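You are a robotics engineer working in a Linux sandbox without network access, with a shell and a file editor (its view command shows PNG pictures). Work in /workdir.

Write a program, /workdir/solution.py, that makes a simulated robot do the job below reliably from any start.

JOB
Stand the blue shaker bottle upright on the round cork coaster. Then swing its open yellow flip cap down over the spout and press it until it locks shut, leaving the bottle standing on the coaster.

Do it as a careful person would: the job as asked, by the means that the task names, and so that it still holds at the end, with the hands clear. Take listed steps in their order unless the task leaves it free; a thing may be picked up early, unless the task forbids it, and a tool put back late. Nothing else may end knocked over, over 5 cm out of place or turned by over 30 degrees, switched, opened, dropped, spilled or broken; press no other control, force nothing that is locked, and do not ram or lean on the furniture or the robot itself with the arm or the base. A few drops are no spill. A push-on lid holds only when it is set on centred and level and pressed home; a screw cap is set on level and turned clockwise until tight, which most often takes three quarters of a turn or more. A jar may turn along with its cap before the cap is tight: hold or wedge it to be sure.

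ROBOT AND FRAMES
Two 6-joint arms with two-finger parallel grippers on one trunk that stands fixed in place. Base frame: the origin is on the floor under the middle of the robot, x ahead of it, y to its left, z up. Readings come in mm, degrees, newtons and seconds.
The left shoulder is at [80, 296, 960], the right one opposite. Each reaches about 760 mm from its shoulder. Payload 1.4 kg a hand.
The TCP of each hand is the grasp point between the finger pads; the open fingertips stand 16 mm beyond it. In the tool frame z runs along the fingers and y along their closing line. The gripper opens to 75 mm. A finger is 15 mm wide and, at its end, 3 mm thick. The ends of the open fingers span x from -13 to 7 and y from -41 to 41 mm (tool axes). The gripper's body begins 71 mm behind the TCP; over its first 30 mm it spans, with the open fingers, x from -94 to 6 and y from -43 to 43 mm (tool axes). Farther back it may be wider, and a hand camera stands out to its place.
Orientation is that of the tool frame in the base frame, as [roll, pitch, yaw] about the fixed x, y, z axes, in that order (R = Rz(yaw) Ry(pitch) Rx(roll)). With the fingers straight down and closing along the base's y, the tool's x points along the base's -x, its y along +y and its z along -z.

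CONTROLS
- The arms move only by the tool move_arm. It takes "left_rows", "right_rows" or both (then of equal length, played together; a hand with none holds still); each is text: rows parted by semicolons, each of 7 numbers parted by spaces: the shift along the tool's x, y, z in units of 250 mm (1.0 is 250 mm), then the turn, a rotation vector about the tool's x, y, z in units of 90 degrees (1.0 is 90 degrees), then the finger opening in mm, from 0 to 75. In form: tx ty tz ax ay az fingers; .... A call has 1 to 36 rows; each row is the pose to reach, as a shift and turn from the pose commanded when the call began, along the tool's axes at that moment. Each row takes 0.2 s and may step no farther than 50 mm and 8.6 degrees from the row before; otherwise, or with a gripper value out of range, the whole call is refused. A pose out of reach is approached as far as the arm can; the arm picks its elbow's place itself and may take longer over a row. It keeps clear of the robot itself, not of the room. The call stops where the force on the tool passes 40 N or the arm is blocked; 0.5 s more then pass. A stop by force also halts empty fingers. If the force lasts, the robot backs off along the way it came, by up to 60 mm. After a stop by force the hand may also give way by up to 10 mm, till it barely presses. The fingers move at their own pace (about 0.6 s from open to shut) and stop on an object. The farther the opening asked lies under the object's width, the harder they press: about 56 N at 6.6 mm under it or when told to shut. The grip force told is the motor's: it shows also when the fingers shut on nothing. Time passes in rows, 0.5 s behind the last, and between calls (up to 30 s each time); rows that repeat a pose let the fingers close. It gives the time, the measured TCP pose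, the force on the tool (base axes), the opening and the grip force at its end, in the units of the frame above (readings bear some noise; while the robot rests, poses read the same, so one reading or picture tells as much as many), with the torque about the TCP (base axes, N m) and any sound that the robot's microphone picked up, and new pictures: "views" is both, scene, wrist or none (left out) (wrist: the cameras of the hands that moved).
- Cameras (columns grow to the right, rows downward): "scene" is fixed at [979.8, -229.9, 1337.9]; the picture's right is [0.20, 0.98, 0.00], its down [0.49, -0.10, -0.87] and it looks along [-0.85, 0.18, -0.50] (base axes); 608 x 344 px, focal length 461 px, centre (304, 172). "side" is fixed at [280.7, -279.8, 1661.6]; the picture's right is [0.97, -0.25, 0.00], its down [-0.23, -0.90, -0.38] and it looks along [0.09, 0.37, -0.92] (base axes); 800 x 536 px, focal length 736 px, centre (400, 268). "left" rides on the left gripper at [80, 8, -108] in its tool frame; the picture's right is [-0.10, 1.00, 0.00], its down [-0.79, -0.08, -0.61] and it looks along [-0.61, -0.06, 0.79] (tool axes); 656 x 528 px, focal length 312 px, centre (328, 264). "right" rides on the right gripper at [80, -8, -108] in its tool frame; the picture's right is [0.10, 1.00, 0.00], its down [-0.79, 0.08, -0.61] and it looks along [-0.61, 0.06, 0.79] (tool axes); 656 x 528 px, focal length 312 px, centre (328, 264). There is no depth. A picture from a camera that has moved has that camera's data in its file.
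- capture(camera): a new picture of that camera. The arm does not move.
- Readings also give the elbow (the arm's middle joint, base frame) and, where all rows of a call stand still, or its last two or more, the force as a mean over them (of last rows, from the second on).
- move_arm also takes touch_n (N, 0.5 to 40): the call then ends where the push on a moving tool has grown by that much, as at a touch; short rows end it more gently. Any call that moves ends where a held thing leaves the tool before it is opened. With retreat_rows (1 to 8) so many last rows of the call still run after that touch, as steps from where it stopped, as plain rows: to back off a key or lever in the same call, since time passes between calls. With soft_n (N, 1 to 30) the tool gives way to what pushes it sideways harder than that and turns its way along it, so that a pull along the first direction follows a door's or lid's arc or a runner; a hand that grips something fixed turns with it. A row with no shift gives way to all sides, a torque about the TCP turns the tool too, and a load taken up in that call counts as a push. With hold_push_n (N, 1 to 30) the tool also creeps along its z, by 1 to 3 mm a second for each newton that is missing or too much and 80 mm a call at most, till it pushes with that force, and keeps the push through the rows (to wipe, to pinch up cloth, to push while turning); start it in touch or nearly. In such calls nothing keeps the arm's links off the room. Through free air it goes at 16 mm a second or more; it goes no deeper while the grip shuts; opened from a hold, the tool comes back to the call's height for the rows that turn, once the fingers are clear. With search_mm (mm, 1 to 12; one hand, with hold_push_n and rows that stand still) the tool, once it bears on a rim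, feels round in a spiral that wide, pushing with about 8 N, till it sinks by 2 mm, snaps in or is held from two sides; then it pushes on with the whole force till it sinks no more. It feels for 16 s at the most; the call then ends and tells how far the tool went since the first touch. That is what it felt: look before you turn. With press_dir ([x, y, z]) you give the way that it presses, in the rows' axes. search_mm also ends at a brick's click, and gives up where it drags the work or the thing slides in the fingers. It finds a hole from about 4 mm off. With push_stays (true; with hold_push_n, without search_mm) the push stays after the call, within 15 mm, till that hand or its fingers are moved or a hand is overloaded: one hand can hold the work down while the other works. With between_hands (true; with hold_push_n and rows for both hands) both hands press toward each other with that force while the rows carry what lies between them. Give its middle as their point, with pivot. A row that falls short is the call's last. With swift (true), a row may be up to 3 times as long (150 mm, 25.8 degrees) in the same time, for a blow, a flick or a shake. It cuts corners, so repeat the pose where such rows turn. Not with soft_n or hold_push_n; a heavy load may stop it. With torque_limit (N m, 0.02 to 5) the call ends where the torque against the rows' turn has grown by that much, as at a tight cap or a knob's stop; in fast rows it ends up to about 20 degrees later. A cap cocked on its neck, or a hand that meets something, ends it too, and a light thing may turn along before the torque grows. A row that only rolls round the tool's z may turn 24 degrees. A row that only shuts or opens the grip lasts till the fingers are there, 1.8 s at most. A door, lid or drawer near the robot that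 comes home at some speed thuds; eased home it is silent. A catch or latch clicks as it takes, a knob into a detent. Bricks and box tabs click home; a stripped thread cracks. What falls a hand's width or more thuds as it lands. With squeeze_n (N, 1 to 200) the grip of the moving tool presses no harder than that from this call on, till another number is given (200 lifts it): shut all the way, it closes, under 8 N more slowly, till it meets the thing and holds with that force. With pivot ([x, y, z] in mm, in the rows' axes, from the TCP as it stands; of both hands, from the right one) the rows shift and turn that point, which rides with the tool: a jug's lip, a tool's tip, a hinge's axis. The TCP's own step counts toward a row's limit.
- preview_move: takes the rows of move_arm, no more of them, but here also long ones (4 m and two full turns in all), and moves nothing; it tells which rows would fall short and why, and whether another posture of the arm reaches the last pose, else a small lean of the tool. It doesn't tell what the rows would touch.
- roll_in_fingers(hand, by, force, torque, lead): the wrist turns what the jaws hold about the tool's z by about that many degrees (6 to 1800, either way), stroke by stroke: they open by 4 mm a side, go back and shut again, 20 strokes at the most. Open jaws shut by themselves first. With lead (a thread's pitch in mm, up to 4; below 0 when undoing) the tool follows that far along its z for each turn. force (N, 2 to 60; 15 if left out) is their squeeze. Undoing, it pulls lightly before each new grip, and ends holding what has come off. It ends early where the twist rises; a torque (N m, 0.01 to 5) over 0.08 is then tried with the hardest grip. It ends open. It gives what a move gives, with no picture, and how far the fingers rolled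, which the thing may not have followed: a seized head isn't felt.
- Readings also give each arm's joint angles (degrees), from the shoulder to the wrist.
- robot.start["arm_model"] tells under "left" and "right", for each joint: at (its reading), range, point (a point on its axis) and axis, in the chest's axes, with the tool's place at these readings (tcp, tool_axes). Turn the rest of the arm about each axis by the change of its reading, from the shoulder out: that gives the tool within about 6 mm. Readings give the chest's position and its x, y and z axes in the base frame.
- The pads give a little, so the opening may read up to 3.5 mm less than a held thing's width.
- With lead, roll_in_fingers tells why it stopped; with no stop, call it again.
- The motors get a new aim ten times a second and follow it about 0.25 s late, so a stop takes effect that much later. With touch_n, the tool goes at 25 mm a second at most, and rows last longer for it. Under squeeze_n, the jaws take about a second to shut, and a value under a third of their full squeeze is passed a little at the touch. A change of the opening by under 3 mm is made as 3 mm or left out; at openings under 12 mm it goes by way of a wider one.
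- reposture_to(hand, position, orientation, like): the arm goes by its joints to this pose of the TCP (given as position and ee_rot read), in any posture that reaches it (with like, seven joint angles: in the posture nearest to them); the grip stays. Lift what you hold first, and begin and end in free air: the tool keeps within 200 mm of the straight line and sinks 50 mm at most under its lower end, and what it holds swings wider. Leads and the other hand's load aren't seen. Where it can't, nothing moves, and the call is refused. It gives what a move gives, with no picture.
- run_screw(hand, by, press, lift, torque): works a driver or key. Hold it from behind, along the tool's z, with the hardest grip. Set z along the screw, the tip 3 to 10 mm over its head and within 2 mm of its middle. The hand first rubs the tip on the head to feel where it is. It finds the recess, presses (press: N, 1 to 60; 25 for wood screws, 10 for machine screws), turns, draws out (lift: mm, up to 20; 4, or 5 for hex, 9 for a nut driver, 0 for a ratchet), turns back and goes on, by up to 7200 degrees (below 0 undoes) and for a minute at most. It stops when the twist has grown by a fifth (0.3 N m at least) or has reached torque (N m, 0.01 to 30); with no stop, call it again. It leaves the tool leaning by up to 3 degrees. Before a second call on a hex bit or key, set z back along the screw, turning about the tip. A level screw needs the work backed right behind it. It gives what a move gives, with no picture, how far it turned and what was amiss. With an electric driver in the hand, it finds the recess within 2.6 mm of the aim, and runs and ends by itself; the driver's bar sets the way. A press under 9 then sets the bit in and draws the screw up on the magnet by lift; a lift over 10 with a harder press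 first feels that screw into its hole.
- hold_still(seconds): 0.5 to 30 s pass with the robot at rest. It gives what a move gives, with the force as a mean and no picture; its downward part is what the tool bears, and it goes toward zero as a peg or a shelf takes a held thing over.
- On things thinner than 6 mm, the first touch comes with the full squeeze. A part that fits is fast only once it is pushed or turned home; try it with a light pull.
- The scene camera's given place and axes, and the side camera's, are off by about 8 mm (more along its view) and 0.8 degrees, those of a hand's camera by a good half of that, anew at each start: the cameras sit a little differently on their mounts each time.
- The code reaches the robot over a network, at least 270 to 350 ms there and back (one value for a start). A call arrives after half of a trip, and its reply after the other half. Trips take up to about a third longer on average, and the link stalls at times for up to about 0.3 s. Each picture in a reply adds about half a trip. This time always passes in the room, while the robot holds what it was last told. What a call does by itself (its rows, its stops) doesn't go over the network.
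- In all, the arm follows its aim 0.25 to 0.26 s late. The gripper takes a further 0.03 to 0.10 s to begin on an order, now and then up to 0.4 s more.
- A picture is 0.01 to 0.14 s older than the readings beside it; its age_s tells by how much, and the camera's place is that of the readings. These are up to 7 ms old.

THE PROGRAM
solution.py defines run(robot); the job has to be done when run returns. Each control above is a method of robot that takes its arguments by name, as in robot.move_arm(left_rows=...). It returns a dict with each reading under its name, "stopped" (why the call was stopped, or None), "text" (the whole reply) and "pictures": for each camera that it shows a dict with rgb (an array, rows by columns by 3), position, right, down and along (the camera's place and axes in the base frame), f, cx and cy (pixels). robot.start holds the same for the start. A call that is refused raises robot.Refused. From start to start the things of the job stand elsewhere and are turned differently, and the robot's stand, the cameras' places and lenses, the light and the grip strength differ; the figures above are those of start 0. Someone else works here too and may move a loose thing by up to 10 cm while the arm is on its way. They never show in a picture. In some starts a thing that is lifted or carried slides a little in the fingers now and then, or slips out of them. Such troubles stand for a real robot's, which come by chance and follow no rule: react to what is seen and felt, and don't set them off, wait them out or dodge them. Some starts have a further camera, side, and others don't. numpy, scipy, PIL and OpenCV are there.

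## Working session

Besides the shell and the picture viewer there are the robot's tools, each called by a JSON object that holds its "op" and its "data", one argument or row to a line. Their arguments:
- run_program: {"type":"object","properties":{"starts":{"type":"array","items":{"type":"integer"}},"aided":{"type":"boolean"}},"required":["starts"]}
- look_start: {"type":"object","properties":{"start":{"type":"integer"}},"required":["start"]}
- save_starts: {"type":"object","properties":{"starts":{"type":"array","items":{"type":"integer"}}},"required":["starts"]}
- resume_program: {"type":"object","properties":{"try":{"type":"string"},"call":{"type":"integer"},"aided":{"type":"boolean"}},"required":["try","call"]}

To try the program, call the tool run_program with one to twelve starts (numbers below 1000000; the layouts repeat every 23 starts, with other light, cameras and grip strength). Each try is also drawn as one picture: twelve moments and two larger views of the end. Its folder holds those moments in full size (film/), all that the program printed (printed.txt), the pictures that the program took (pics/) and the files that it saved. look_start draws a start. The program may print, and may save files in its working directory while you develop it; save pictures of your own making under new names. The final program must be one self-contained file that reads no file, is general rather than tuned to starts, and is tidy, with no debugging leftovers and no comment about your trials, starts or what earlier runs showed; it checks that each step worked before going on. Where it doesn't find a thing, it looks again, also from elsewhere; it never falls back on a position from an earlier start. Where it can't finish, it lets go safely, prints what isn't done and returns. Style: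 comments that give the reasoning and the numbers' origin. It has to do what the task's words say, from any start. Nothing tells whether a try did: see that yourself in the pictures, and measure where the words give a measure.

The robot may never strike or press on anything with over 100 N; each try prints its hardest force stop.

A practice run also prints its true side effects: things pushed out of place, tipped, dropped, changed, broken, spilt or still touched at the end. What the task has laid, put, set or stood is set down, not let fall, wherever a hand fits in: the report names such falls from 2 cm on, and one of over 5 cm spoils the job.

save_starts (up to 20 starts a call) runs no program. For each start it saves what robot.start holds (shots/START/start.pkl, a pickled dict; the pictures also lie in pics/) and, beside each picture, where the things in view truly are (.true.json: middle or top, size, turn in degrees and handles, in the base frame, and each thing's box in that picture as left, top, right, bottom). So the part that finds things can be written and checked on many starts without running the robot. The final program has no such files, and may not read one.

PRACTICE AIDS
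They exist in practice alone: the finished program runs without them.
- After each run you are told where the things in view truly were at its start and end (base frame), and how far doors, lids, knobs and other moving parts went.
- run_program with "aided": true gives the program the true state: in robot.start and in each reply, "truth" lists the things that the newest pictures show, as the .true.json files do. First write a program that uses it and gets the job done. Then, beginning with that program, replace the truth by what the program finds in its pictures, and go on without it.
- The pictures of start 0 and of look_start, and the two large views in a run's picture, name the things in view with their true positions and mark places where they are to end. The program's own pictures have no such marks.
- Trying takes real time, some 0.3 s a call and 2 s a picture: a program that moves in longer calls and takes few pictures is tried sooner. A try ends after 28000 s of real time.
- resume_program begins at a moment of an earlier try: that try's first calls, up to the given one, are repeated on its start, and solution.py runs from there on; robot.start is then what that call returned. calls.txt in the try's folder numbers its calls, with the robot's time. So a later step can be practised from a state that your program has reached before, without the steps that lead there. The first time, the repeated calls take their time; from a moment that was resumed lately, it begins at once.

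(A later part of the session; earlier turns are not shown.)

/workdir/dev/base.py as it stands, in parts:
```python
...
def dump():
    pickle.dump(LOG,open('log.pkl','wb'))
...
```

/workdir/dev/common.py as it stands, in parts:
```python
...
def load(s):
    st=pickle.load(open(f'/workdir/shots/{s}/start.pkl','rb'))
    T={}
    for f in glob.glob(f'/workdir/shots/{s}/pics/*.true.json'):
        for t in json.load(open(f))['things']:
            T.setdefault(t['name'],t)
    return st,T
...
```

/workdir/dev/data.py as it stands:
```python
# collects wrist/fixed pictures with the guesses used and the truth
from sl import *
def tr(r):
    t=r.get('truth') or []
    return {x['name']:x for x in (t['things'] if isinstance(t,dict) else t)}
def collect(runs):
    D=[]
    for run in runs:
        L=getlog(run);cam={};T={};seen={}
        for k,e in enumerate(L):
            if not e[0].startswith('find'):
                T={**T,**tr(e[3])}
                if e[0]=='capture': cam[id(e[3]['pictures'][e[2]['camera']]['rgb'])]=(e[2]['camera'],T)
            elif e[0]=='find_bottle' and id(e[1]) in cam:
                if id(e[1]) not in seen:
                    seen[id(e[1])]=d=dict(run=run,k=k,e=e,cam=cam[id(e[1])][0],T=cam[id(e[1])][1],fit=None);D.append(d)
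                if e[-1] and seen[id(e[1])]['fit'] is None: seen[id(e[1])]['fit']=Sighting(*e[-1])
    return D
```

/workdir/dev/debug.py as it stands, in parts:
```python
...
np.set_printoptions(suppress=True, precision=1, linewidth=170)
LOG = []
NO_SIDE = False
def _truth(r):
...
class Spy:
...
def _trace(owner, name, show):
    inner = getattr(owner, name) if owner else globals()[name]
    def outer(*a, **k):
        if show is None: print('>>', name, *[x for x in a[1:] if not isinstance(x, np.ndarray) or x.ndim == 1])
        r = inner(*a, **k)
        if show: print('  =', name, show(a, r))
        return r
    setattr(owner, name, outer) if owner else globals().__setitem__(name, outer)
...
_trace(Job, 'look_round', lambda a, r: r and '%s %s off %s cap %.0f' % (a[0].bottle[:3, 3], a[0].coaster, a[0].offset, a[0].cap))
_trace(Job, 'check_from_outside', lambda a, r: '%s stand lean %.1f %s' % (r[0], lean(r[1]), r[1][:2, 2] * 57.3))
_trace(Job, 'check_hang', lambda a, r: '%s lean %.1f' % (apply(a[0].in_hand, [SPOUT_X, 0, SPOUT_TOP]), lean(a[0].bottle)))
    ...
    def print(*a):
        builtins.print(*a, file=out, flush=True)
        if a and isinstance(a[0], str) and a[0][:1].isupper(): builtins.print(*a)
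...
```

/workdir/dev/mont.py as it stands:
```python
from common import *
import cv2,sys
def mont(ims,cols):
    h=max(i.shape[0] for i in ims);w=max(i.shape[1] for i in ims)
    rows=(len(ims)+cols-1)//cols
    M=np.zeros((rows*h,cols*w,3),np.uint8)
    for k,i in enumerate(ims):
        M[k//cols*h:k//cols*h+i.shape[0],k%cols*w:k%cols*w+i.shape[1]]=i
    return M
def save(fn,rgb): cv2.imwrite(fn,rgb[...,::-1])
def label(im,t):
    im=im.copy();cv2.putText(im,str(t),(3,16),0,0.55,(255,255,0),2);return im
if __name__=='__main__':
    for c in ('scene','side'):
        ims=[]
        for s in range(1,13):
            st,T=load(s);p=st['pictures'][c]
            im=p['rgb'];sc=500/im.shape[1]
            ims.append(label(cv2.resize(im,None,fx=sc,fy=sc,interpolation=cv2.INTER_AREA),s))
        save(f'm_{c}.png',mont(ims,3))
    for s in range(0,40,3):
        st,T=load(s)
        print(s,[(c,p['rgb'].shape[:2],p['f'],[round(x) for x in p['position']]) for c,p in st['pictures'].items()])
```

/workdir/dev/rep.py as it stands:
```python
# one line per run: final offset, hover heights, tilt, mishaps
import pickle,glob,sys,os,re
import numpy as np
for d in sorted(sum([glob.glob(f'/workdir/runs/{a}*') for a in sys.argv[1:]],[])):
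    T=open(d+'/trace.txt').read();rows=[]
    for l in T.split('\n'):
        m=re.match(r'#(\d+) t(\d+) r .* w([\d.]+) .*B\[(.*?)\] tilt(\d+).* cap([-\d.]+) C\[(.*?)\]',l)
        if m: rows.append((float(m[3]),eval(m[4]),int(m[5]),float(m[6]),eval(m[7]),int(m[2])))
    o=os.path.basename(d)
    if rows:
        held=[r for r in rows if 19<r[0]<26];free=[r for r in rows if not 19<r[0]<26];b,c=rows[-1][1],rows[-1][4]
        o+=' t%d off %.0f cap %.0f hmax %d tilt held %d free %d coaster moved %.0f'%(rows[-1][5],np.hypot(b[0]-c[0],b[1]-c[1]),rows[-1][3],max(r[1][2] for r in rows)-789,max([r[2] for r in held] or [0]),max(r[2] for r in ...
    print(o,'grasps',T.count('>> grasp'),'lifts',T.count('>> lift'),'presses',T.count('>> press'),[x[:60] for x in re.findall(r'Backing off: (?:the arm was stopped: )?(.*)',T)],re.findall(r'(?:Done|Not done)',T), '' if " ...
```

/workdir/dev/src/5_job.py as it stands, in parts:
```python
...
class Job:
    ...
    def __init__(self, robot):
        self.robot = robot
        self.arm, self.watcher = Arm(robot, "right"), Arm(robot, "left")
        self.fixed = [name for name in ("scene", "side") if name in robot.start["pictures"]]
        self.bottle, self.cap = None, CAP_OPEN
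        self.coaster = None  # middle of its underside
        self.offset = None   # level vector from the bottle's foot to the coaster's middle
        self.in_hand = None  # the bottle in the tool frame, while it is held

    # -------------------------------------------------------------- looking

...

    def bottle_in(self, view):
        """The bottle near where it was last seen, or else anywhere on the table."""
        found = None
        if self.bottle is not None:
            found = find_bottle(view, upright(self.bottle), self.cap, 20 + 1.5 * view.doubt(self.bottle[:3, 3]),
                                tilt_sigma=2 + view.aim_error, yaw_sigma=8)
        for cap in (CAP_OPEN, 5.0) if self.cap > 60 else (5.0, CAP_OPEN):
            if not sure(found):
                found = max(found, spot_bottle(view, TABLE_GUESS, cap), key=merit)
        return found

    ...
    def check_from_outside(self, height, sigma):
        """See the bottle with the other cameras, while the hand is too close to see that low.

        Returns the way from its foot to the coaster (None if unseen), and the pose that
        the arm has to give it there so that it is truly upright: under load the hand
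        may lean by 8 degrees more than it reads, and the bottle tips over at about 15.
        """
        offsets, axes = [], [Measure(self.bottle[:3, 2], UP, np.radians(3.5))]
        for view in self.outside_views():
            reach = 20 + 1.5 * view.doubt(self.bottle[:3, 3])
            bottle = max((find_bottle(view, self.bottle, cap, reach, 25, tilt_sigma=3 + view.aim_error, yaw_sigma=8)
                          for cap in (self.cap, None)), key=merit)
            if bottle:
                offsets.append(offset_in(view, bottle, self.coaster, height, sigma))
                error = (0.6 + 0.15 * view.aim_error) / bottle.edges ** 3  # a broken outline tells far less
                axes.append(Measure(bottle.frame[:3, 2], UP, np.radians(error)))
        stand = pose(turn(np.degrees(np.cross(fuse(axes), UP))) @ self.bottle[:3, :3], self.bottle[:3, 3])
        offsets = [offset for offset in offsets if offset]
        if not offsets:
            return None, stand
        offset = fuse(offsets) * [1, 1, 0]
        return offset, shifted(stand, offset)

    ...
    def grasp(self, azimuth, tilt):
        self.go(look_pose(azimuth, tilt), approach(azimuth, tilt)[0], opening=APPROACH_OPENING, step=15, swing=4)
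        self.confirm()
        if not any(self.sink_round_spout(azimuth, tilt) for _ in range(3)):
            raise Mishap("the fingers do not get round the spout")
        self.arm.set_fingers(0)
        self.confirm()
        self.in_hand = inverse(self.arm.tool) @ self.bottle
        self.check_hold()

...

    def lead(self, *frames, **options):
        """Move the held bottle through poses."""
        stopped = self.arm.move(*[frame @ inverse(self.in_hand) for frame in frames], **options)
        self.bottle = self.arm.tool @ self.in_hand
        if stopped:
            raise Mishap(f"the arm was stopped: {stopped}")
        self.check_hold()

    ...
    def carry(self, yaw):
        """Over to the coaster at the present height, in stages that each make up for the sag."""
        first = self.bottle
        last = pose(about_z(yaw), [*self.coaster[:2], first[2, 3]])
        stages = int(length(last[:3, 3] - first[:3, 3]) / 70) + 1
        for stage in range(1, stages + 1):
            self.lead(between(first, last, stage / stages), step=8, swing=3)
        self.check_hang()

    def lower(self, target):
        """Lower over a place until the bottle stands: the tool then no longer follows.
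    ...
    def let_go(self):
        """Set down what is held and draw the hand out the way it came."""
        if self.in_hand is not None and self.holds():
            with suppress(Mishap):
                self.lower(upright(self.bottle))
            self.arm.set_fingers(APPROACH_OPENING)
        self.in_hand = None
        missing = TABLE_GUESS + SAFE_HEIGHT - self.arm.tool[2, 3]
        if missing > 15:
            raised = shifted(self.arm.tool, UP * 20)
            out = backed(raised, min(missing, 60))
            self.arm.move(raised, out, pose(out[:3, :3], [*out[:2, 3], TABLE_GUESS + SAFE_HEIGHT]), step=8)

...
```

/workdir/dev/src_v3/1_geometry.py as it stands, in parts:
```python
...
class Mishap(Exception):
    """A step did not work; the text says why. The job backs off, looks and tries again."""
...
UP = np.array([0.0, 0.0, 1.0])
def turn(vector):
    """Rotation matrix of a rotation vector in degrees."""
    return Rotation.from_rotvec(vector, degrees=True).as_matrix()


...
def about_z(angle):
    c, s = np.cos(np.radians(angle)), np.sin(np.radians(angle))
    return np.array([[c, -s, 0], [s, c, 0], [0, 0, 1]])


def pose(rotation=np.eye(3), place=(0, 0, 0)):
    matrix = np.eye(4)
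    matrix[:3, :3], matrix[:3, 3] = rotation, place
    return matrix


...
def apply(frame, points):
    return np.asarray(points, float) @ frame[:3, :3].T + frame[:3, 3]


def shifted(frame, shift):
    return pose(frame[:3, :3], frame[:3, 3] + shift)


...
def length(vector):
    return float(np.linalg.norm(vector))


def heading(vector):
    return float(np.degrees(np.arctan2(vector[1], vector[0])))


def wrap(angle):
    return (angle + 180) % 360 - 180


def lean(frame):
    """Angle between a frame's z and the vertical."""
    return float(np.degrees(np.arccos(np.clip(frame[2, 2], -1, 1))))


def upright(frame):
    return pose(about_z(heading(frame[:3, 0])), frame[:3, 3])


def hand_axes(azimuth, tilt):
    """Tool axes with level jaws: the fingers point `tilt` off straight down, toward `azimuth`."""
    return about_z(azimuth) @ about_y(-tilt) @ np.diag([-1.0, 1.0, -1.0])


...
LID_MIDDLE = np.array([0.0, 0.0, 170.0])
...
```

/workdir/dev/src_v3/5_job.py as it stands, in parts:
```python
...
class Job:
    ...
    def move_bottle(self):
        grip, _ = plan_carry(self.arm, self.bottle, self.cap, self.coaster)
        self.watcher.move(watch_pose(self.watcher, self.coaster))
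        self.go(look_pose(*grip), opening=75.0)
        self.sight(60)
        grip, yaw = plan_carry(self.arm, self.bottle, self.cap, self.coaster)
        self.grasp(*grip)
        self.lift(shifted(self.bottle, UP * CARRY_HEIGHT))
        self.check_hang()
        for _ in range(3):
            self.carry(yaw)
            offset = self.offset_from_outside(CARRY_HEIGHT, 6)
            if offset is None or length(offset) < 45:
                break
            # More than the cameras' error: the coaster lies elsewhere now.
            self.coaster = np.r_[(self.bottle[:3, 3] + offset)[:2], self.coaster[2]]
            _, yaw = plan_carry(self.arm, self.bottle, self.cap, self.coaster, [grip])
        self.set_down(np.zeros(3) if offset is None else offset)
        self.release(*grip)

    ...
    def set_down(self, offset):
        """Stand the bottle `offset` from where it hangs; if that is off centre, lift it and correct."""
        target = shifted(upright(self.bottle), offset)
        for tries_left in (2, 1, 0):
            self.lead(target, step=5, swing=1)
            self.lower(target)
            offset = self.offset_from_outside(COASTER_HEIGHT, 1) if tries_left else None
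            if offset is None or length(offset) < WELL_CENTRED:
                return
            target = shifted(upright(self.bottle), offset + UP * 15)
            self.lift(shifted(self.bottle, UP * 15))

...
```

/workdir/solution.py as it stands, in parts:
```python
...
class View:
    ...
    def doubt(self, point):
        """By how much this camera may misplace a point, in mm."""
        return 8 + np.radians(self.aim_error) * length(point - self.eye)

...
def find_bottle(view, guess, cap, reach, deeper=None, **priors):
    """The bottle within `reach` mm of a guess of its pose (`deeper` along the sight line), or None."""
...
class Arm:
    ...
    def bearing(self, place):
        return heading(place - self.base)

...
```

View /workdir/dev/m.png

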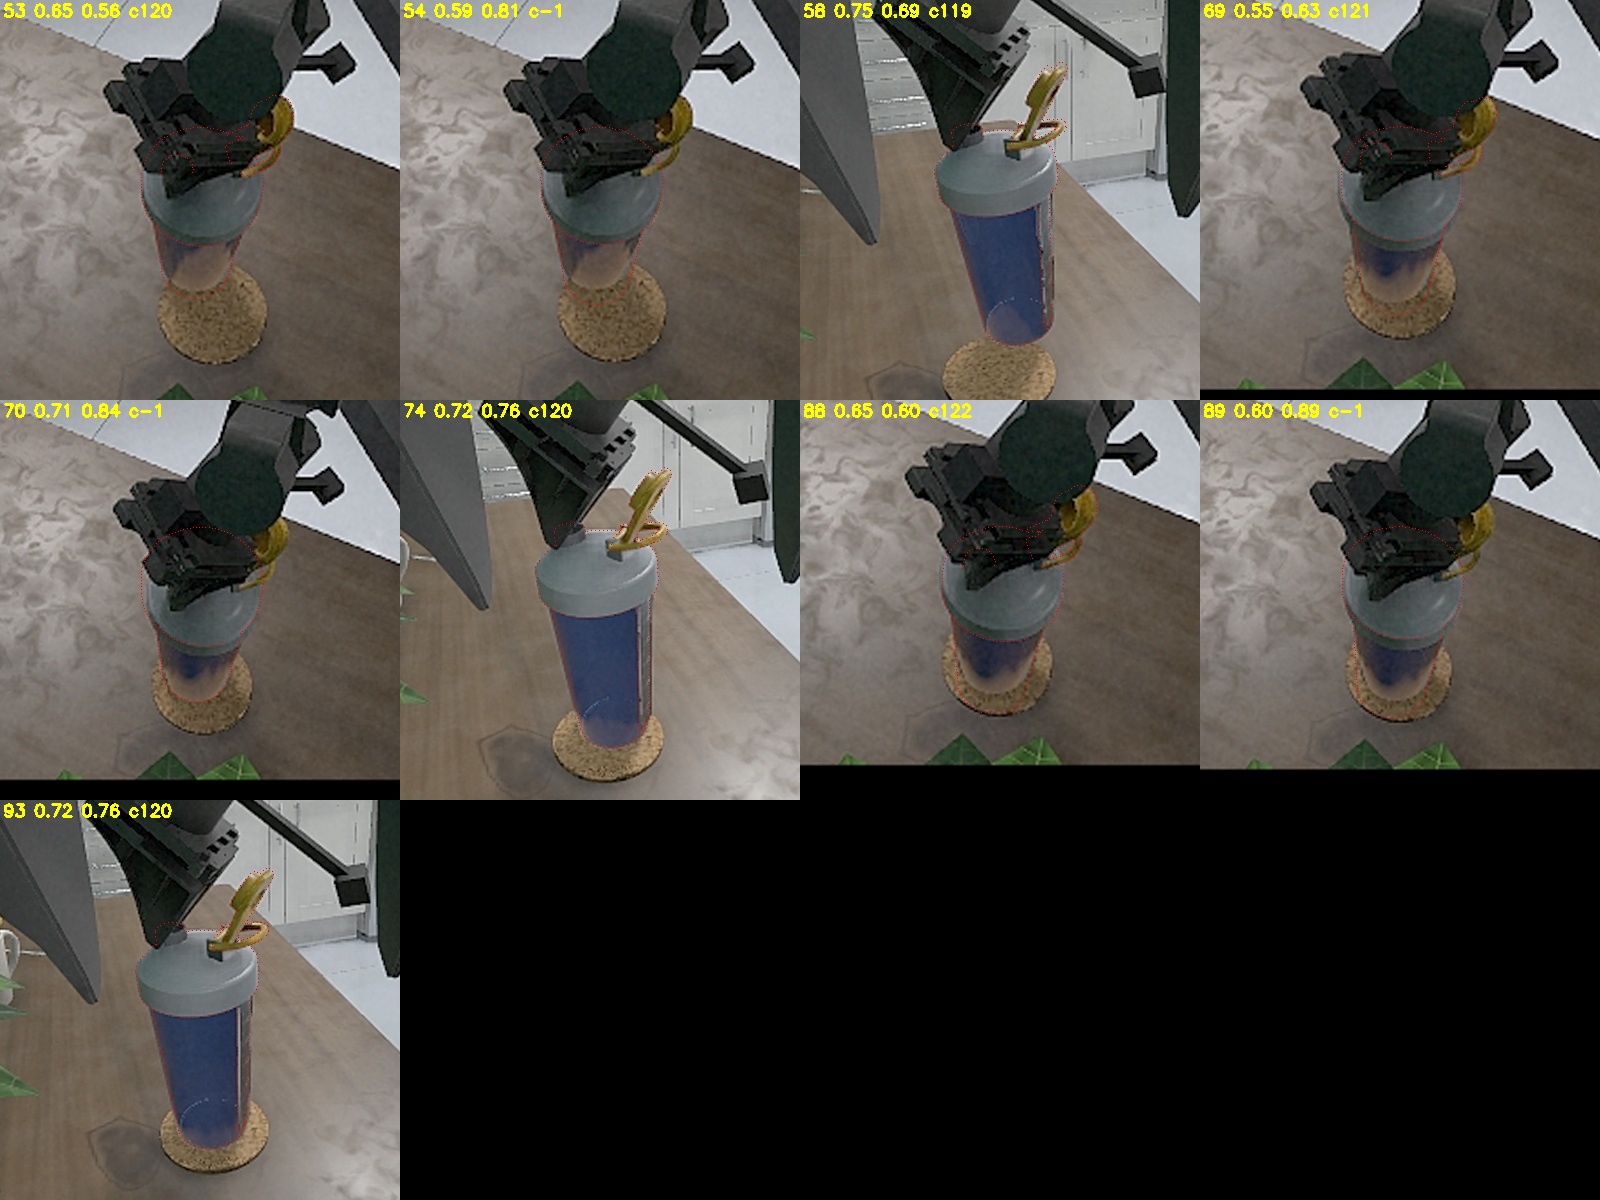

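```bash
cd /workdir/dev && cat lib.py | head -30; cat t20.py t21.py; ls ../runs
```

```text
import glob,time
from mont import *
for f in sorted(glob.glob('/workdir/dev/src/[0-9]*.py')): exec(compile(open(f).read(),f,'exec'))
np.set_printoptions(suppress=True,precision=1,linewidth=170)
def overlay(pic,view,s=None,co=None,size=300,span=330):
    c3=apply(s.frame,[0,0,135]) if s else co.frame[:3,3]
    k=size/(span*view.focal/view.depth(c3));c=view.project(c3)
    A=np.array([[k,0,size/2-k*c[0]],[0,k,size/2-k*c[1]]])
    o=cv2.warpAffine(pic['rgb'],A,(size,size),flags=cv2.INTER_CUBIC);o=(255*(o/255.)**.7).astype(np.uint8)
    for sol,col in ((placed(s.frame,s.cap) if s else None,(255,0,0)),([(COASTER,co.frame)] if co else None,(0,255,0))):
        if sol:
            for u in outline(view,sol)[1]@A[:,:2].T+A[:,2]:
                x,y=int(round(u[0])),int(round(u[1]))
                if 0<=x<size and 0<=y<size: o[y,x]=col
    return o
# lean of the held bottle per camera
from data import *
from multiprocessing import Pool
import sys,os
runs=sorted(os.path.basename(d) for a in sys.argv[2:] for d in glob.glob(f'/workdir/runs/{a}*'))
def one(run):
    L=pickle.load(open(f'/workdir/runs/{run}/log.pkl','rb'));T={};w=75;cam={};grp=0;seen=set();R=[]
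    for k,e in enumerate(L):
        if not e[0].startswith('find'):
            T={**T,**tr(e[3])};w=e[3].get('right_gripper_width',w)
            if e[0]=='capture': cam[id(e[3]['pictures'][e[2]['camera']]['rgb'])]=e[2]['camera']
            else: grp=k
        elif e[0]=='find_bottle' and 19<w<26 and cam.get(id(e[1]),'right')!='right' and id(e[1]) not in seen:
            seen.add(id(e[1]));c=cam[id(e[1])];v=mkview(e);v.aim_error=4 if c=='left' else .8
            b=np.array(T['shaker bottle']['centre']);ax=np.array(T['shaker lid']['centre'])-b;ax/=length(ax);foot=b-84*ax;C=np.array(T['coaster']['centre'])-[0,0,3]
            h,sg=(22,6) if foot[2]-705>12 else (6,1);out=[]
            for ts in (3+v.aim_error,8):
                f=max((find_bottle(v,e[6][0],cap,*e[6][2:],tilt_sigma=ts,yaw_sigma=8) for cap in (120.,None)),key=merit)
                m=f and offset_in(v,f,C,h,sg)
                out.append(f and (f.frame[:3,2],f.edges,m and m.value))
            R.append(((run,grp),c,ax,e[6][0][:3,2],foot-v.eye,(C-foot)*[1,1,0],out))
    return R
pickle.dump(sum(Pool(2).map(one,runs,1),[]),open(sys.argv[1],'wb'))
from lib import *
R=pickle.load(open('l0.pkl','rb'))
er=np.degrees([length((r[3]-r[2])[:2]) for r in R if r[1]=='left']);print('read lean error mean %.1f max %.1f'%(er.mean(),er.max()))
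for i in (0,1):
    for c in ('scene','side','left'):
      for lo,hi in ((.55,.7),(.7,1)):
        A=np.array([np.r_[np.degrees((r[6][i][0]-r[2])@about_z(heading(r[4])))[:2]] for r in R if r[1]==c and r[6][i] and lo<r[6][i][1]<=hi])
        O=np.array([length(r[6][i][2]-r[5]) for r in R if r[1]==c and r[6][i] and lo<r[6][i][1]<=hi and r[6][i][2] is not None])
        print(i,c,lo,len(A),'along %.1f+-%.1f across %.1f+-%.1f'%(A[:,0].mean(),A[:,0].std(),A[:,1].mean(),A[:,1].std()),'offset err %.1f'%O.mean())
    for cams in (('scene','side','left'),('scene','left')):
        G={}
        for r in R:
            G.setdefault(r[0],[r[2],Measure(np.degrees(r[3]),UP,3.5)])
            if r[6][i] and r[1] in cams: G[r[0]].append(Measure(np.degrees(r[6][i][0]),r[4]*[1,1,0],{'left':3,'scene':1.5,'side':2.5}[r[1]]))
        er=np.array([[length((g[1].value-np.degrees(g[0]))[:2]),length((fuse(g[1:])-np.degrees(g[0]))[:2])] for g in G.values()])
        print('  fused',len(cams),'mean',er.mean(0),'max',er.max(0),er[er[:,0]>4.5].tolist().__len__(),er[er[:,0]>4.5].round(1).tolist())
003_start1
004_start1
005_start0
006_start2
007_start0
008_start0
009_start0
010_start1
010_start14
010_start2
010_start21
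010_start5
010_start8
011_start1
011_start15
011_start3
011_start4
011_start6
011_start7
012_start10
012_start11
012_start12
012_start13
012_start16
012_start17
012_start18
012_start19
012_start20
012_start22
012_start38
012_start9
013_start20
014_start10
014_start11
014_start12
014_start13
014_start16
014_start17
014_start18
014_start19
014_start22
014_start38
014_start9
015_start55
016_start46
016_start47
016_start48
016_start49
016_start50
016_start51
016_start52
016_start53
016_start54
016_start56
016_start58
016_start61
017_start61
```

```bash
cd /workdir/dev && cat data.py | head -20; cat > t23.py <<'EOF'
# arm orientation error at the pick and at the coaster, from the hand camera's own fits
from data import *
from multiprocessing import Pool
import sys,os
runs=sorted(os.path.basename(d) for a in sys.argv[2:] for d in glob.glob(f'/workdir/runs/{a}*'))
def one(run):
    L=pickle.load(open(f'/workdir/runs/{run}/log.pkl','rb'));T={};w=75;cam={};R=[];tool=None;last=None
    for k,e in enumerate(L):
        if not e[0].startswith('find'):
            T={**T,**tr(e[3])};w=e[3].get('right_gripper_width',w)
            if 'right_position' in e[3]: tool=pose(Rotation.from_euler('xyz',e[3]['right_ee_rot'],degrees=True).as_matrix(),e[3]['right_position']);J=e[3]['right_joint angles']
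            if e[0]=='capture': cam[id(e[3]['pictures'][e[2]['camera']]['rgb'])]=e[2]['camera']
        elif e[0]=='find_bottle' and e[-1] and 'shaker lid' in T:
            b=np.array(T['shaker bottle']['centre']);ax=np.array(T['shaker lid']['centre'])-b;ax/=length(ax)
            R.append((run,k,cam.get(id(e[1])),w,ax,e[-1][0][:3,2],e[-1][2],b,np.array(T['coaster']['centre']),tool,J))
    return R
pickle.dump(sum(Pool(2).map(one,runs,1),[]),open(sys.argv[1],'wb'))
EOF
OMP_NUM_THREADS=1 python t23.py l1.pkl 013 014 015 016 017 && cat > t24.py <<'EOF'
from lib import *
R=pickle.load(open('l1.pkl','rb'));E=[]
base=np.array([80,-296,0])
for run in sorted({r[0] for r in R}):
    rs=[r for r in R if r[0]==run and r[2]=='right']
    held=[i for i,r in enumerate(rs) if 19<r[3]<26]
    seq=[held[0]]
    for i in held[1:]:
        if i==seq[-1]+1: seq.append(i)
    g,l,p=rs[seq[0]],rs[seq[1]],rs[seq[-1]]
    err=lambda r:np.degrees(r[4]-r[5])*[1,1,0]
    # at the grasp the truth is taken as upright
    eg=np.degrees(UP-g[5])*[1,1,0];el=err(l);ep=err(p)
    db=heading(p[7]-base)-heading(g[7]-base);dy=heading(p[9][:3,2])-heading(g[9][:3,2])
    preds=[0*eg,eg,about_z(db)@eg,about_z(dy)@eg,about_z((db+dy)/2)@eg]
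    E.append([length(ep-q) for q in preds]+[length(ep-.7*about_z(db)@eg),length(ep-.7*about_z(dy)@eg)])
    print(run,eg[:2],el[:2],ep[:2],'db %.0f dy %.0f'%(db,wrap(dy)),np.array(E[-1]))
E=np.array(E);print(E.mean(0),E.max(0))
EOF
python t24.py
```

```text
# collects wrist/fixed pictures with the guesses used and the truth
from sl import *
def tr(r):
    t=r.get('truth') or []
    return {x['name']:x for x in (t['things'] if isinstance(t,dict) else t)}
def collect(runs):
    D=[]
    for run in runs:
        L=getlog(run);cam={};T={};seen={}
        for k,e in enumerate(L):
            if not e[0].startswith('find'):
                T={**T,**tr(e[3])}
                if e[0]=='capture': cam[id(e[3]['pictures'][e[2]['camera']]['rgb'])]=(e[2]['camera'],T)
            elif e[0]=='find_bottle' and id(e[1]) in cam:
                if id(e[1]) not in seen:
                    seen[id(e[1])]=d=dict(run=run,k=k,e=e,cam=cam[id(e[1])][0],T=cam[id(e[1])][1],fit=None);D.append(d)
                if e[-1] and seen[id(e[1])]['fit'] is None: seen[id(e[1])]['fit']=Sighting(*e[-1])
    return D
013_start20 [2.4 2.8] [3.5 3. ] [-1.5  4.5] db 31 dy -44 [4.8 4.3 2.4 6.7 4.7 2.8 5.9]
014_start10 [-1.7 -2.6] [-1.2 -2.2] [-0.8 -1.8] db 37 dy 67 [2.  1.2 1.6 2.7 2.1 1.  2. ]
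014_start11 [ 3.6 -0.4] [ 3.5 -0.8] [4.1 0.6] db 26 dy 62 [4.1 1.1 1.  3.2 2.1 1.8 3.1]
014_start12 [-0.3  0.6] [0.5 0.6] [-0.3  0.1] db 31 dy 43 [0.3 0.5 0.3 0.3 0.3 0.2 0.1]
014_start13 [-1.8 -0.9] [-1.4 -0.7] [-1.6 -1.2] db 11 dy -60 [2.  0.4 0.1 2.3 1.2 0.6 2. ]
014_start16 [-2.1 -0.3] [-1.4 -0.6] [-1.9 -0.5] db 16 dy 45 [2.  0.2 0.4 1.4 0.9 0.6 1.3]
014_start17 [-1.6  0.2] [-1.4  0.8] [-1.6  0.8] db 34 dy 36 [1.8 0.6 1.6 1.6 1.6 1.5 1.5]
014_start18 [-4. -0.] [-4.   0.8] [-0.4  2.2] db 14 dy -75 [2.2 4.3 4.8 1.8 3.1 3.7 0.6]
014_start19 [-1.8  3.4] [-1.5  3.6] [-2.7  3.3] db 15 dy 3 [4.3 0.9 0.5 0.7 0.4 1.6 1.6]
014_start22 [2.8 2.1] [3.1 1.9] [2.  4.2] db 29 dy 57 [4.6 2.2 1.2 2.4 1.6 2.2 2.8]
014_start38 [5.3 3.6] [5.1 3.6] [2.2 7.3] db 35 dy -6 [7.6 4.8 1.3 5.4 3.2 3.1 5.4]
014_start9 [4.3 2.1] [4.  1.9] [2.8 0.4] db 18 dy 85 [2.8 2.3 3.  6.1 4.6 2.  4.9]
015_start55 [4.5 1.8] [4.6 1.5] [4.1 0.4] db 18 dy 85 [4.1 1.5 2.8 7.  5.1 2.3 5.8]
016_start46 [-0.5 -1.6] [-0.5 -2. ] [ 0.4 -0.5] db 31 dy 107 [0.6 1.4 1.1 1.4 1.1 0.7 0.9]
016_start47 [2.4 1.3] [2.7 1.2] [1.9 3.3] db 21 dy -4 [3.9 2.1 1.3 2.3 1.7 2.  2.6]
016_start48 [-0.7 -1.7] [ 0.1 -1.1] [0.3 0.7] db 39 dy 103 [0.8 2.6 2.5 1.8 2.2 2.  1.3]
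016_start49 [-3.8 -0.8] [-3.  -0.3] [ 0.5 -0.8] db 27 dy -69 [0.9 4.3 3.8 4.8 4.5 2.7 3.7]
016_start50 [ 0.5 -0.4] [ 0.6 -0.6] [-1.3 -1.3] db 33 dy -36 [1.9 2.  2.3 1.6 2.  2.1 1.7]
016_start51 [ 1.8 -1.1] [ 2.4 -1.7] [2.8 0.6] db 23 dy 31 [2.8 1.9 1.1 0.9 1.  1.5 1.4]
016_start52 [1.2 1.6] [1.2 2. ] [0.  2.7] db 34 dy 15 [2.7 1.7 0.7 1.2 0.9 1.3 1.5]
016_start53 [-0.5 -2.3] [-0.5 -1.9] [ 1.  -1.7] db 7 dy 73 [1.9 1.6 1.4 1.2 0.4 1.1 1. ]
016_start54 [-1.5  1. ] [-1.5  1.2] [-2.2  1.3] db 13 dy 9 [2.6 0.8 0.9 0.8 0.9 1.4 1.4]
016_start56 [-2.2 -2.1] [-1.3 -2.3] [-0.5 -2.3] db 38 dy 67 [2.3 1.7 0.7 1.6 1.1 0.3 1.3]
016_start58 [0.5 0.4] [0.6 0.2] [0.1 1.3] db 31 dy 44 [1.3 1.  0.7 0.7 0.7 0.9 0.8]
016_start61 [5.5 3.7] [5.  4.3] [2.7 7.1] db 32 dy -6 [7.6 4.4 1.  5.2 3.  2.9 5.2]
017_start61 [5.6 3.9] [5.5 4.3] [2.3 7.5] db 31 dy -6 [7.8 4.8 1.3 5.5 3.3 3.1 5.4]
[3.1 2.1 1.5 2.7 2.1 1.8 2.5] [7.8 4.8 4.8 7.  5.1 3.7 5.9]
```

```bash
cd /workdir/dev && cp src_v3/5_job.py src/5_job.py && python - <<'EOF'
p='src/1_geometry.py'
s=open(p).read()
old=s[s.index("def upright(frame):"):s.index("def hand_axes")]
new='''def upright(frame, about=(0, 0, 0), vertical=UP):
    """The frame turned about one of its own points until its z lies along the vertical."""
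    rotation = turn(np.degrees(np.cross(UP, vertical))) @ about_z(heading(frame[:3, 0]))
    return pose(rotation, apply(frame, about) - rotation @ about)


'''
s=s.replace(old,new)
# lean() is only used by the debug layer
old=s[s.index("def lean(frame):"):s.index("def upright(")]
s=s.replace(old,'')
open(p,'w').write(s)
d=open('debug.py').read()
d=d.replace("LOG = []\n","LOG = []\n"+old,1)
d=d.replace("_trace(Job, 'check_from_outside', lambda a, r: '%s stand lean %.1f %s' % (r[0], lean(r[1]), r[1][:2, 2] * 57.3))","_trace(Job, 'offset_from_outside', lambda a, r: r)")
open('debug.py','w').write(d)
l=open('lib.py').read()
if 'def lean' not in l: open('lib.py','a').write('\n'+old)

p='src/5_job.py'
s=open(p).read()
def rep(a,b):
    global s
    assert s.count(a)==1,(a,s.count(a))
    s=s.replace(a,b)
rep('''        self.in_hand = None  # the bottle in the tool frame, while it is held
''','''        self.in_hand = None  # the bottle in the tool frame, while it is held
        self.plumb = UP      # the true vertical as the arm reads it when it points straight ahead
''')
rep('''            found = find_bottle(view, upright(self.bottle), self.cap, 20 + 1.5 * view.doubt(self.bottle[:3, 3]),
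                                tilt_sigma=2 + view.aim_error, yaw_sigma=8)
''','''            found = self.bottle_near(view, self.cap)
''')
rep('''    def bottle_in(self, view):
''','''    def bottle_near(self, view, cap, deeper=None):
        """The upright bottle about where it was last seen, by this or any other camera."""
        reach = 20 + 1.5 * view.doubt(self.bottle[:3, 3])
        return find_bottle(view, upright(self.bottle, LID_MIDDLE), cap, reach, deeper,
                           tilt_sigma=2 + view.aim_error, yaw_sigma=8)

    def bottle_in(self, view):
''')
rep('''            reach = 20 + 1.5 * view.doubt(self.bottle[:3, 3])
            bottle = max((find_bottle(view, self.bottle, cap, reach, 25, tilt_sigma=3 + view.aim_error, yaw_sigma=8)
                          for cap in (self.cap, None)), key=merit)
''','''            bottle = max((self.bottle_near(view, cap, 25) for cap in (self.cap, None)), key=merit)
''')
rep('''            self.coaster = np.r_[(self.bottle[:3, 3] + offset)[:2], self.coaster[2]]
''','''            self.coaster = np.r_[(apply(self.bottle, LID_MIDDLE) + offset)[:2], self.coaster[2]]
''')
rep('''            raise Mishap("the fingers do not get round the spout")
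''','''            raise Mishap("the fingers do not get round the spout")
        self.plumb = about_z(-self.arm.bearing(self.bottle[:3, 3])) @ self.bottle[:3, 2]
''')
rep('''    def lead(self, *frames, **options):
''','''    def standing(self, frame, about=(0, 0, 0)):
        """The pose to ask for so that the held bottle is truly upright.

        The hand leans by up to 8 degrees more than it reads, and the bottle tips over at 15.
        That error showed on the bottle before it was lifted, and turns with the shoulder.
        """
        return upright(frame, about, about_z(self.arm.bearing(frame[:3, 3])) @ self.plumb)

    def lead(self, *frames, **options):
''')
rep('''        last = pose(about_z(yaw), [*self.coaster[:2], first[2, 3]])
''','''        last = self.standing(pose(about_z(yaw), [*self.coaster[:2], first[2, 3]]), LID_MIDDLE)
''')
rep("target = shifted(upright(self.bottle), offset)\n","target = shifted(self.standing(self.bottle), offset)\n")
rep("target = shifted(upright(self.bottle), offset + UP * 15)","target = shifted(self.standing(self.bottle), offset + UP * 15)")
rep("self.lower(upright(self.bottle))","self.lower(self.standing(self.bottle))")
open(p,'w').write(s)
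EOF
./mk.sh src/[1-5]*.py debug.py; python -c "import ast;ast.parse(open('/workdir/solution.py').read())"; grep -n "upright(\|lean(" src/*.py
```

```text
src/1_geometry.py:84:def upright(frame, about=(0, 0, 0), vertical=UP):
src/5_job.py:78:        return find_bottle(view, upright(self.bottle, LID_MIDDLE), cap, reach, deeper,
src/5_job.py:108:        self.bottle, self.cap = pose(upright(best.frame)[:3, :3], fuse(feet)), best.cap
src/5_job.py:255:        return upright(frame, about, about_z(self.arm.bearing(frame[:3, 3])) @ self.plumb)
```

{"op": "run_program", "data": {
  "starts": [61],
  "aided": true
}}

```text
start 61: the program ran to its end; ended at 178 s after 93 calls; force stops 0; side effects: none; picture: runs/018_start61/film.png
truly, at the start (base frame, mm): shaker bottle middle [608.0, -153.0, 789.0], turned 91.0 degrees; coaster middle [407.0, 88.0, 708.0], turned -103.0 degrees; flip cap middle [561.0, -154.0, 930.0], turned to 120.0 degrees (shut 0.0, open 140.0); carry loop middle [563.0, -154.0, 907.0], turned to 80.0 degrees (shut 0.0, open 95.0); shaker lid middle [608.0, -153.0, 881.0], turned 91.0 degrees; pothos in a red pot middle [547.0, 389.0, 884.0], turned -45.0 degrees; first walnut drawer middle [175.0, 223.0, 622.0], slid to 0.0 (shut 0.0, open 270.0); plant saucer middle [555.0, 400.0, 714.0], turned -45.0 degrees; second walnut drawer middle [610.0, -213.0, 622.0], slid to 0.0 (shut 0.0, open 270.0); dark cloth middle [394.0, 602.0, 721.0], its own corners [[365.0, 601.0, 706.0], [369.0, 525.0, 721.0], [510.0, 566.0, 706.0], [407.0, 672.0, 706.0]], 37% lying open
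truly, at the end (base frame, mm): shaker bottle middle [414.0, 91.0, 795.0], turned 90.0 degrees; coaster middle [407.0, 88.0, 708.0], turned -103.0 degrees; flip cap middle [425.0, 91.0, 913.0], turned to -0.0 degrees (shut 0.0, open 140.0); carry loop middle [369.0, 90.0, 912.0], turned to 80.7 degrees (shut 0.0, open 95.0); shaker lid middle [414.0, 91.0, 887.0], turned 90.0 degrees; pothos in a red pot middle [547.0, 389.0, 884.0], turned -45.0 degrees; dark cloth middle [394.0, 602.0, 721.0], its own corners [[365.0, 601.0, 706.0], [369.0, 525.0, 721.0], [510.0, 566.0, 706.0], [407.0, 672.0, 706.0]], 37% lying open; plant saucer middle [555.0, 400.0, 714.0], turned -45.0 degrees
truly, parts that move: flip cap turns from 0 (shut) to 140 (open) degrees: 120 at the start, -0 to 120.8 on the way, -0 at the end; carry loop turns from 0 (shut) to 95 (open) degrees: 80 at the start, 80 to 80.7 on the way, 80.7 at the end; first walnut drawer slides from 0 (shut) to 270 (open) mm: 0 at the start, 0 to 0 on the way, 0 at the end; second walnut drawer slides from 0 (shut) to 270 (open) mm: 0 at the start, 0 to 0 on the way, 0 at the end
Done: the bottle stands on the coaster and its cap is locked.
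```

```bash
cd /workdir/dev && python rep.py 018 && grep -v "calibrate\|find_coaster" ../runs/018_start61/trace.txt | cut -c1-190 | sed -n 36,85p
```

```text
018_start61 t176 off 8 cap -0 hmax 42 tilt held 2 free 2 coaster moved 0 grasps 1 lifts 1 presses 1 [] ['Done'] 
#22 t46 r p[ 626.2 -149.2  952.9] F[-4.6 -0.3 -3. ] w22.3    B[606, -154, 815] tilt1 yaw93 L[605, -154, 906] cap120.2 C[407, 88, 708]
   42 find_bottle [ 624.6 -136.   751.2] yaw 2 lean 7.0 cap 120.3 q 0.87 0.94
  = check_hang [ 2.8 -0.   2.4] lean 7.0
>> carry 0
#24 t50 r p[ 589.1 -103.9  949.8] F[9.2 3.3 0.1] w22.3    B[569, -114, 811] tilt0 yaw92 L[569, -113, 903] cap120.2 C[407, 88, 708]
#25 t53 r p[546.1 -55.9 952. ] F[ 5.4  2.4 -0.3] w22.3    B[528, -70, 814] tilt1 yaw92 L[528, -68, 906] cap120.3 C[407, 88, 708]
#26 t56 r p[507.4  -7.9 953.2] F[ 4.4  2.9 -0.5] w22.3    B[492, -24, 816] tilt1 yaw92 L[491, -23, 908] cap120.3 C[407, 88, 708]
#27 t58 r p[465.6  36.7 951. ] F[-0.5 -0.9 -2.9] w22.3    B[452, 17, 815] tilt1 yaw91 L[452, 20, 907] cap120.4 C[407, 88, 708]
#28 t61 r p[427.2  84.7 964.3] F[-3.2 -5.4 -3.4] w22.3    B[418, 66, 829] tilt1 yaw91 L[417, 66, 921] cap120.4 C[407, 88, 708]
   49 find_bottle [417.2 110.  764.1] yaw -0 lean 8.0 cap 120.8 q 0.82 0.93
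  = check_hang [ 2.8 -0.2  2.3] lean 8.0
   53 find_bottle [398.9  63.5 735.9] yaw -0 lean 2.1 cap 122.0 q 0.67 0.54
   54 find_bottle [398.2  61.9 733.1] yaw -0 lean 2.3 cap -1.0 q 0.64 0.72
  = offset_in f434 [-1.  29.7 -0. ] err 4.9
   56 find_bottle none
   57 find_bottle none
   58 find_bottle [427.8  81.2 738.8] yaw 6 lean 3.5 cap 119.4 q 0.82 0.63
   59 find_bottle [426.7  83.5 741.4] yaw 7 lean 3.3 cap -1.0 q 0.79 0.91
  = offset_in f312 [-13.7  20.1  -0. ] err 4.4
  = offset_from_outside [-7.7 21.4 -0. ]
>> set_down [-7.7 21.4 -0. ]
#33 t70 r p[426.1 109.7 965.5] F[-5.  -7.7 -5.6] w22.3    B[415, 88, 831] tilt1 yaw90 L[416, 90, 923] cap120.5 C[407, 88, 708]
#34 t72 r p[423.6 110.4 958.2] F[2.6 2.7 0.9] w22.3    B[412, 88, 824] tilt2 yaw90 L[413, 90, 916] cap120.6 C[407, 88, 708]
#35 t73 r p[423.3 109.1 945.9] F[ 3.2  4.6 -0.5] w22.3    B[411, 86, 811] tilt2 yaw90 L[412, 89, 903] cap120.6 C[407, 88, 708]
#36 t75 r p[424.8 110.  939.8] F[5.  5.7 0. ] w22.3    B[414, 88, 804] tilt1 yaw91 L[414, 90, 896] cap120.6 C[407, 88, 708]
#37 t77 r p[424.3 109.5 935.1] F[ 3.9  4.9 -1.4] w22.3    B[413, 88, 800] tilt1 yaw90 L[413, 90, 892] cap120.6 C[407, 88, 708]
#38 t78 r p[423.8 109.7 930.9] F[ 3.8  3.9 -1.6] w22.3    B[413, 88, 796] tilt1 yaw90 L[413, 90, 888] cap120.7 C[407, 88, 708]
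#39 t80 r p[425.  109.9 930.6] F[6.6 8.7 2. ] w22.3    B[414, 89, 795] tilt1 yaw91 L[413, 91, 887] cap120.7 C[407, 88, 708]
#40 t82 r p[424.4 109.4 930.3] F[3.5 4.5 2.3] w22.3    B[414, 90, 795] tilt1 yaw91 L[413, 91, 887] cap120.7 C[407, 88, 708]
   72 find_bottle [394.9  85.4 698.1] yaw 0 lean 2.2 cap 122.7 q 0.65 0.64
   73 find_bottle [394.9  85.7 698.9] yaw -1 lean 2.3 cap -1.0 q 0.66 0.87
  = offset_in f434 [-0.8  1.4 -0. ] err 5.1
   75 find_bottle none
   76 find_bottle [398.9  81.5 793.9] yaw -3 lean 1.2 cap -1.0 q 0.58 1.00
  = offset_in None
   78 find_bottle [421.9 104.7 707.2] yaw 4 lean 2.3 cap 119.3 q 0.73 0.79
   79 find_bottle [422.1 106.2 708.8] yaw 6 lean 2.5 cap -1.0 q 0.74 0.90
  = offset_in f312 [-8.  -3.6 -0. ] err 3.7
  = offset_from_outside [-5.  -3.5 -0. ]
>> release 10 40
#44 t88 r p[425.2 110.6 930.8] F[3.  4.9 1.9] w40.3    B[415, 89, 795] tilt0 yaw91 L[415, 89, 887] cap120.8 C[407, 88, 708]
#45 t90 r p[419.3 105.4 951. ] F[ 3.   3.4 -0.6] w40.3    B[415, 89, 795] tilt0 yaw91 L[415, 89, 887] cap120.8 C[407, 88, 708]
#46 t94 r p[ 263.5   77.  1020.7] F[1.2 4.3 1.2] w40.3    B[415, 89, 795] tilt0 yaw91 L[415, 89, 887] cap120.8 C[407, 88, 708]
#47 t97 r p[ 265.8  -46.9 1024. ] F[-0.1 -0.4 -4. ] w75.1    B[415, 89, 795] tilt0 yaw91 L[415, 89, 887] cap120.8 C[407, 88, 708]
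   89 find_bottle [402.3  75.9 691.5] yaw 4 lean 3.2 cap 120.4 q 0.78 0.85
  = offset_in f434 [-10.7   7.   -0. ] err 4.4
   92 find_bottle [415.2  81.8 715.9] yaw 0 lean 0.3 cap 120.1 q 0.94 0.89
  = offset_in f736 [-7.6 -1.  -0. ] err 2.9
   95 find_bottle [430.1  96.8 704. ] yaw 9 lean 2.6 cap 116.7 q 0.73 0.81
  = offset_in f312 [-13.4   2.4  -0. ] err 4.1
```

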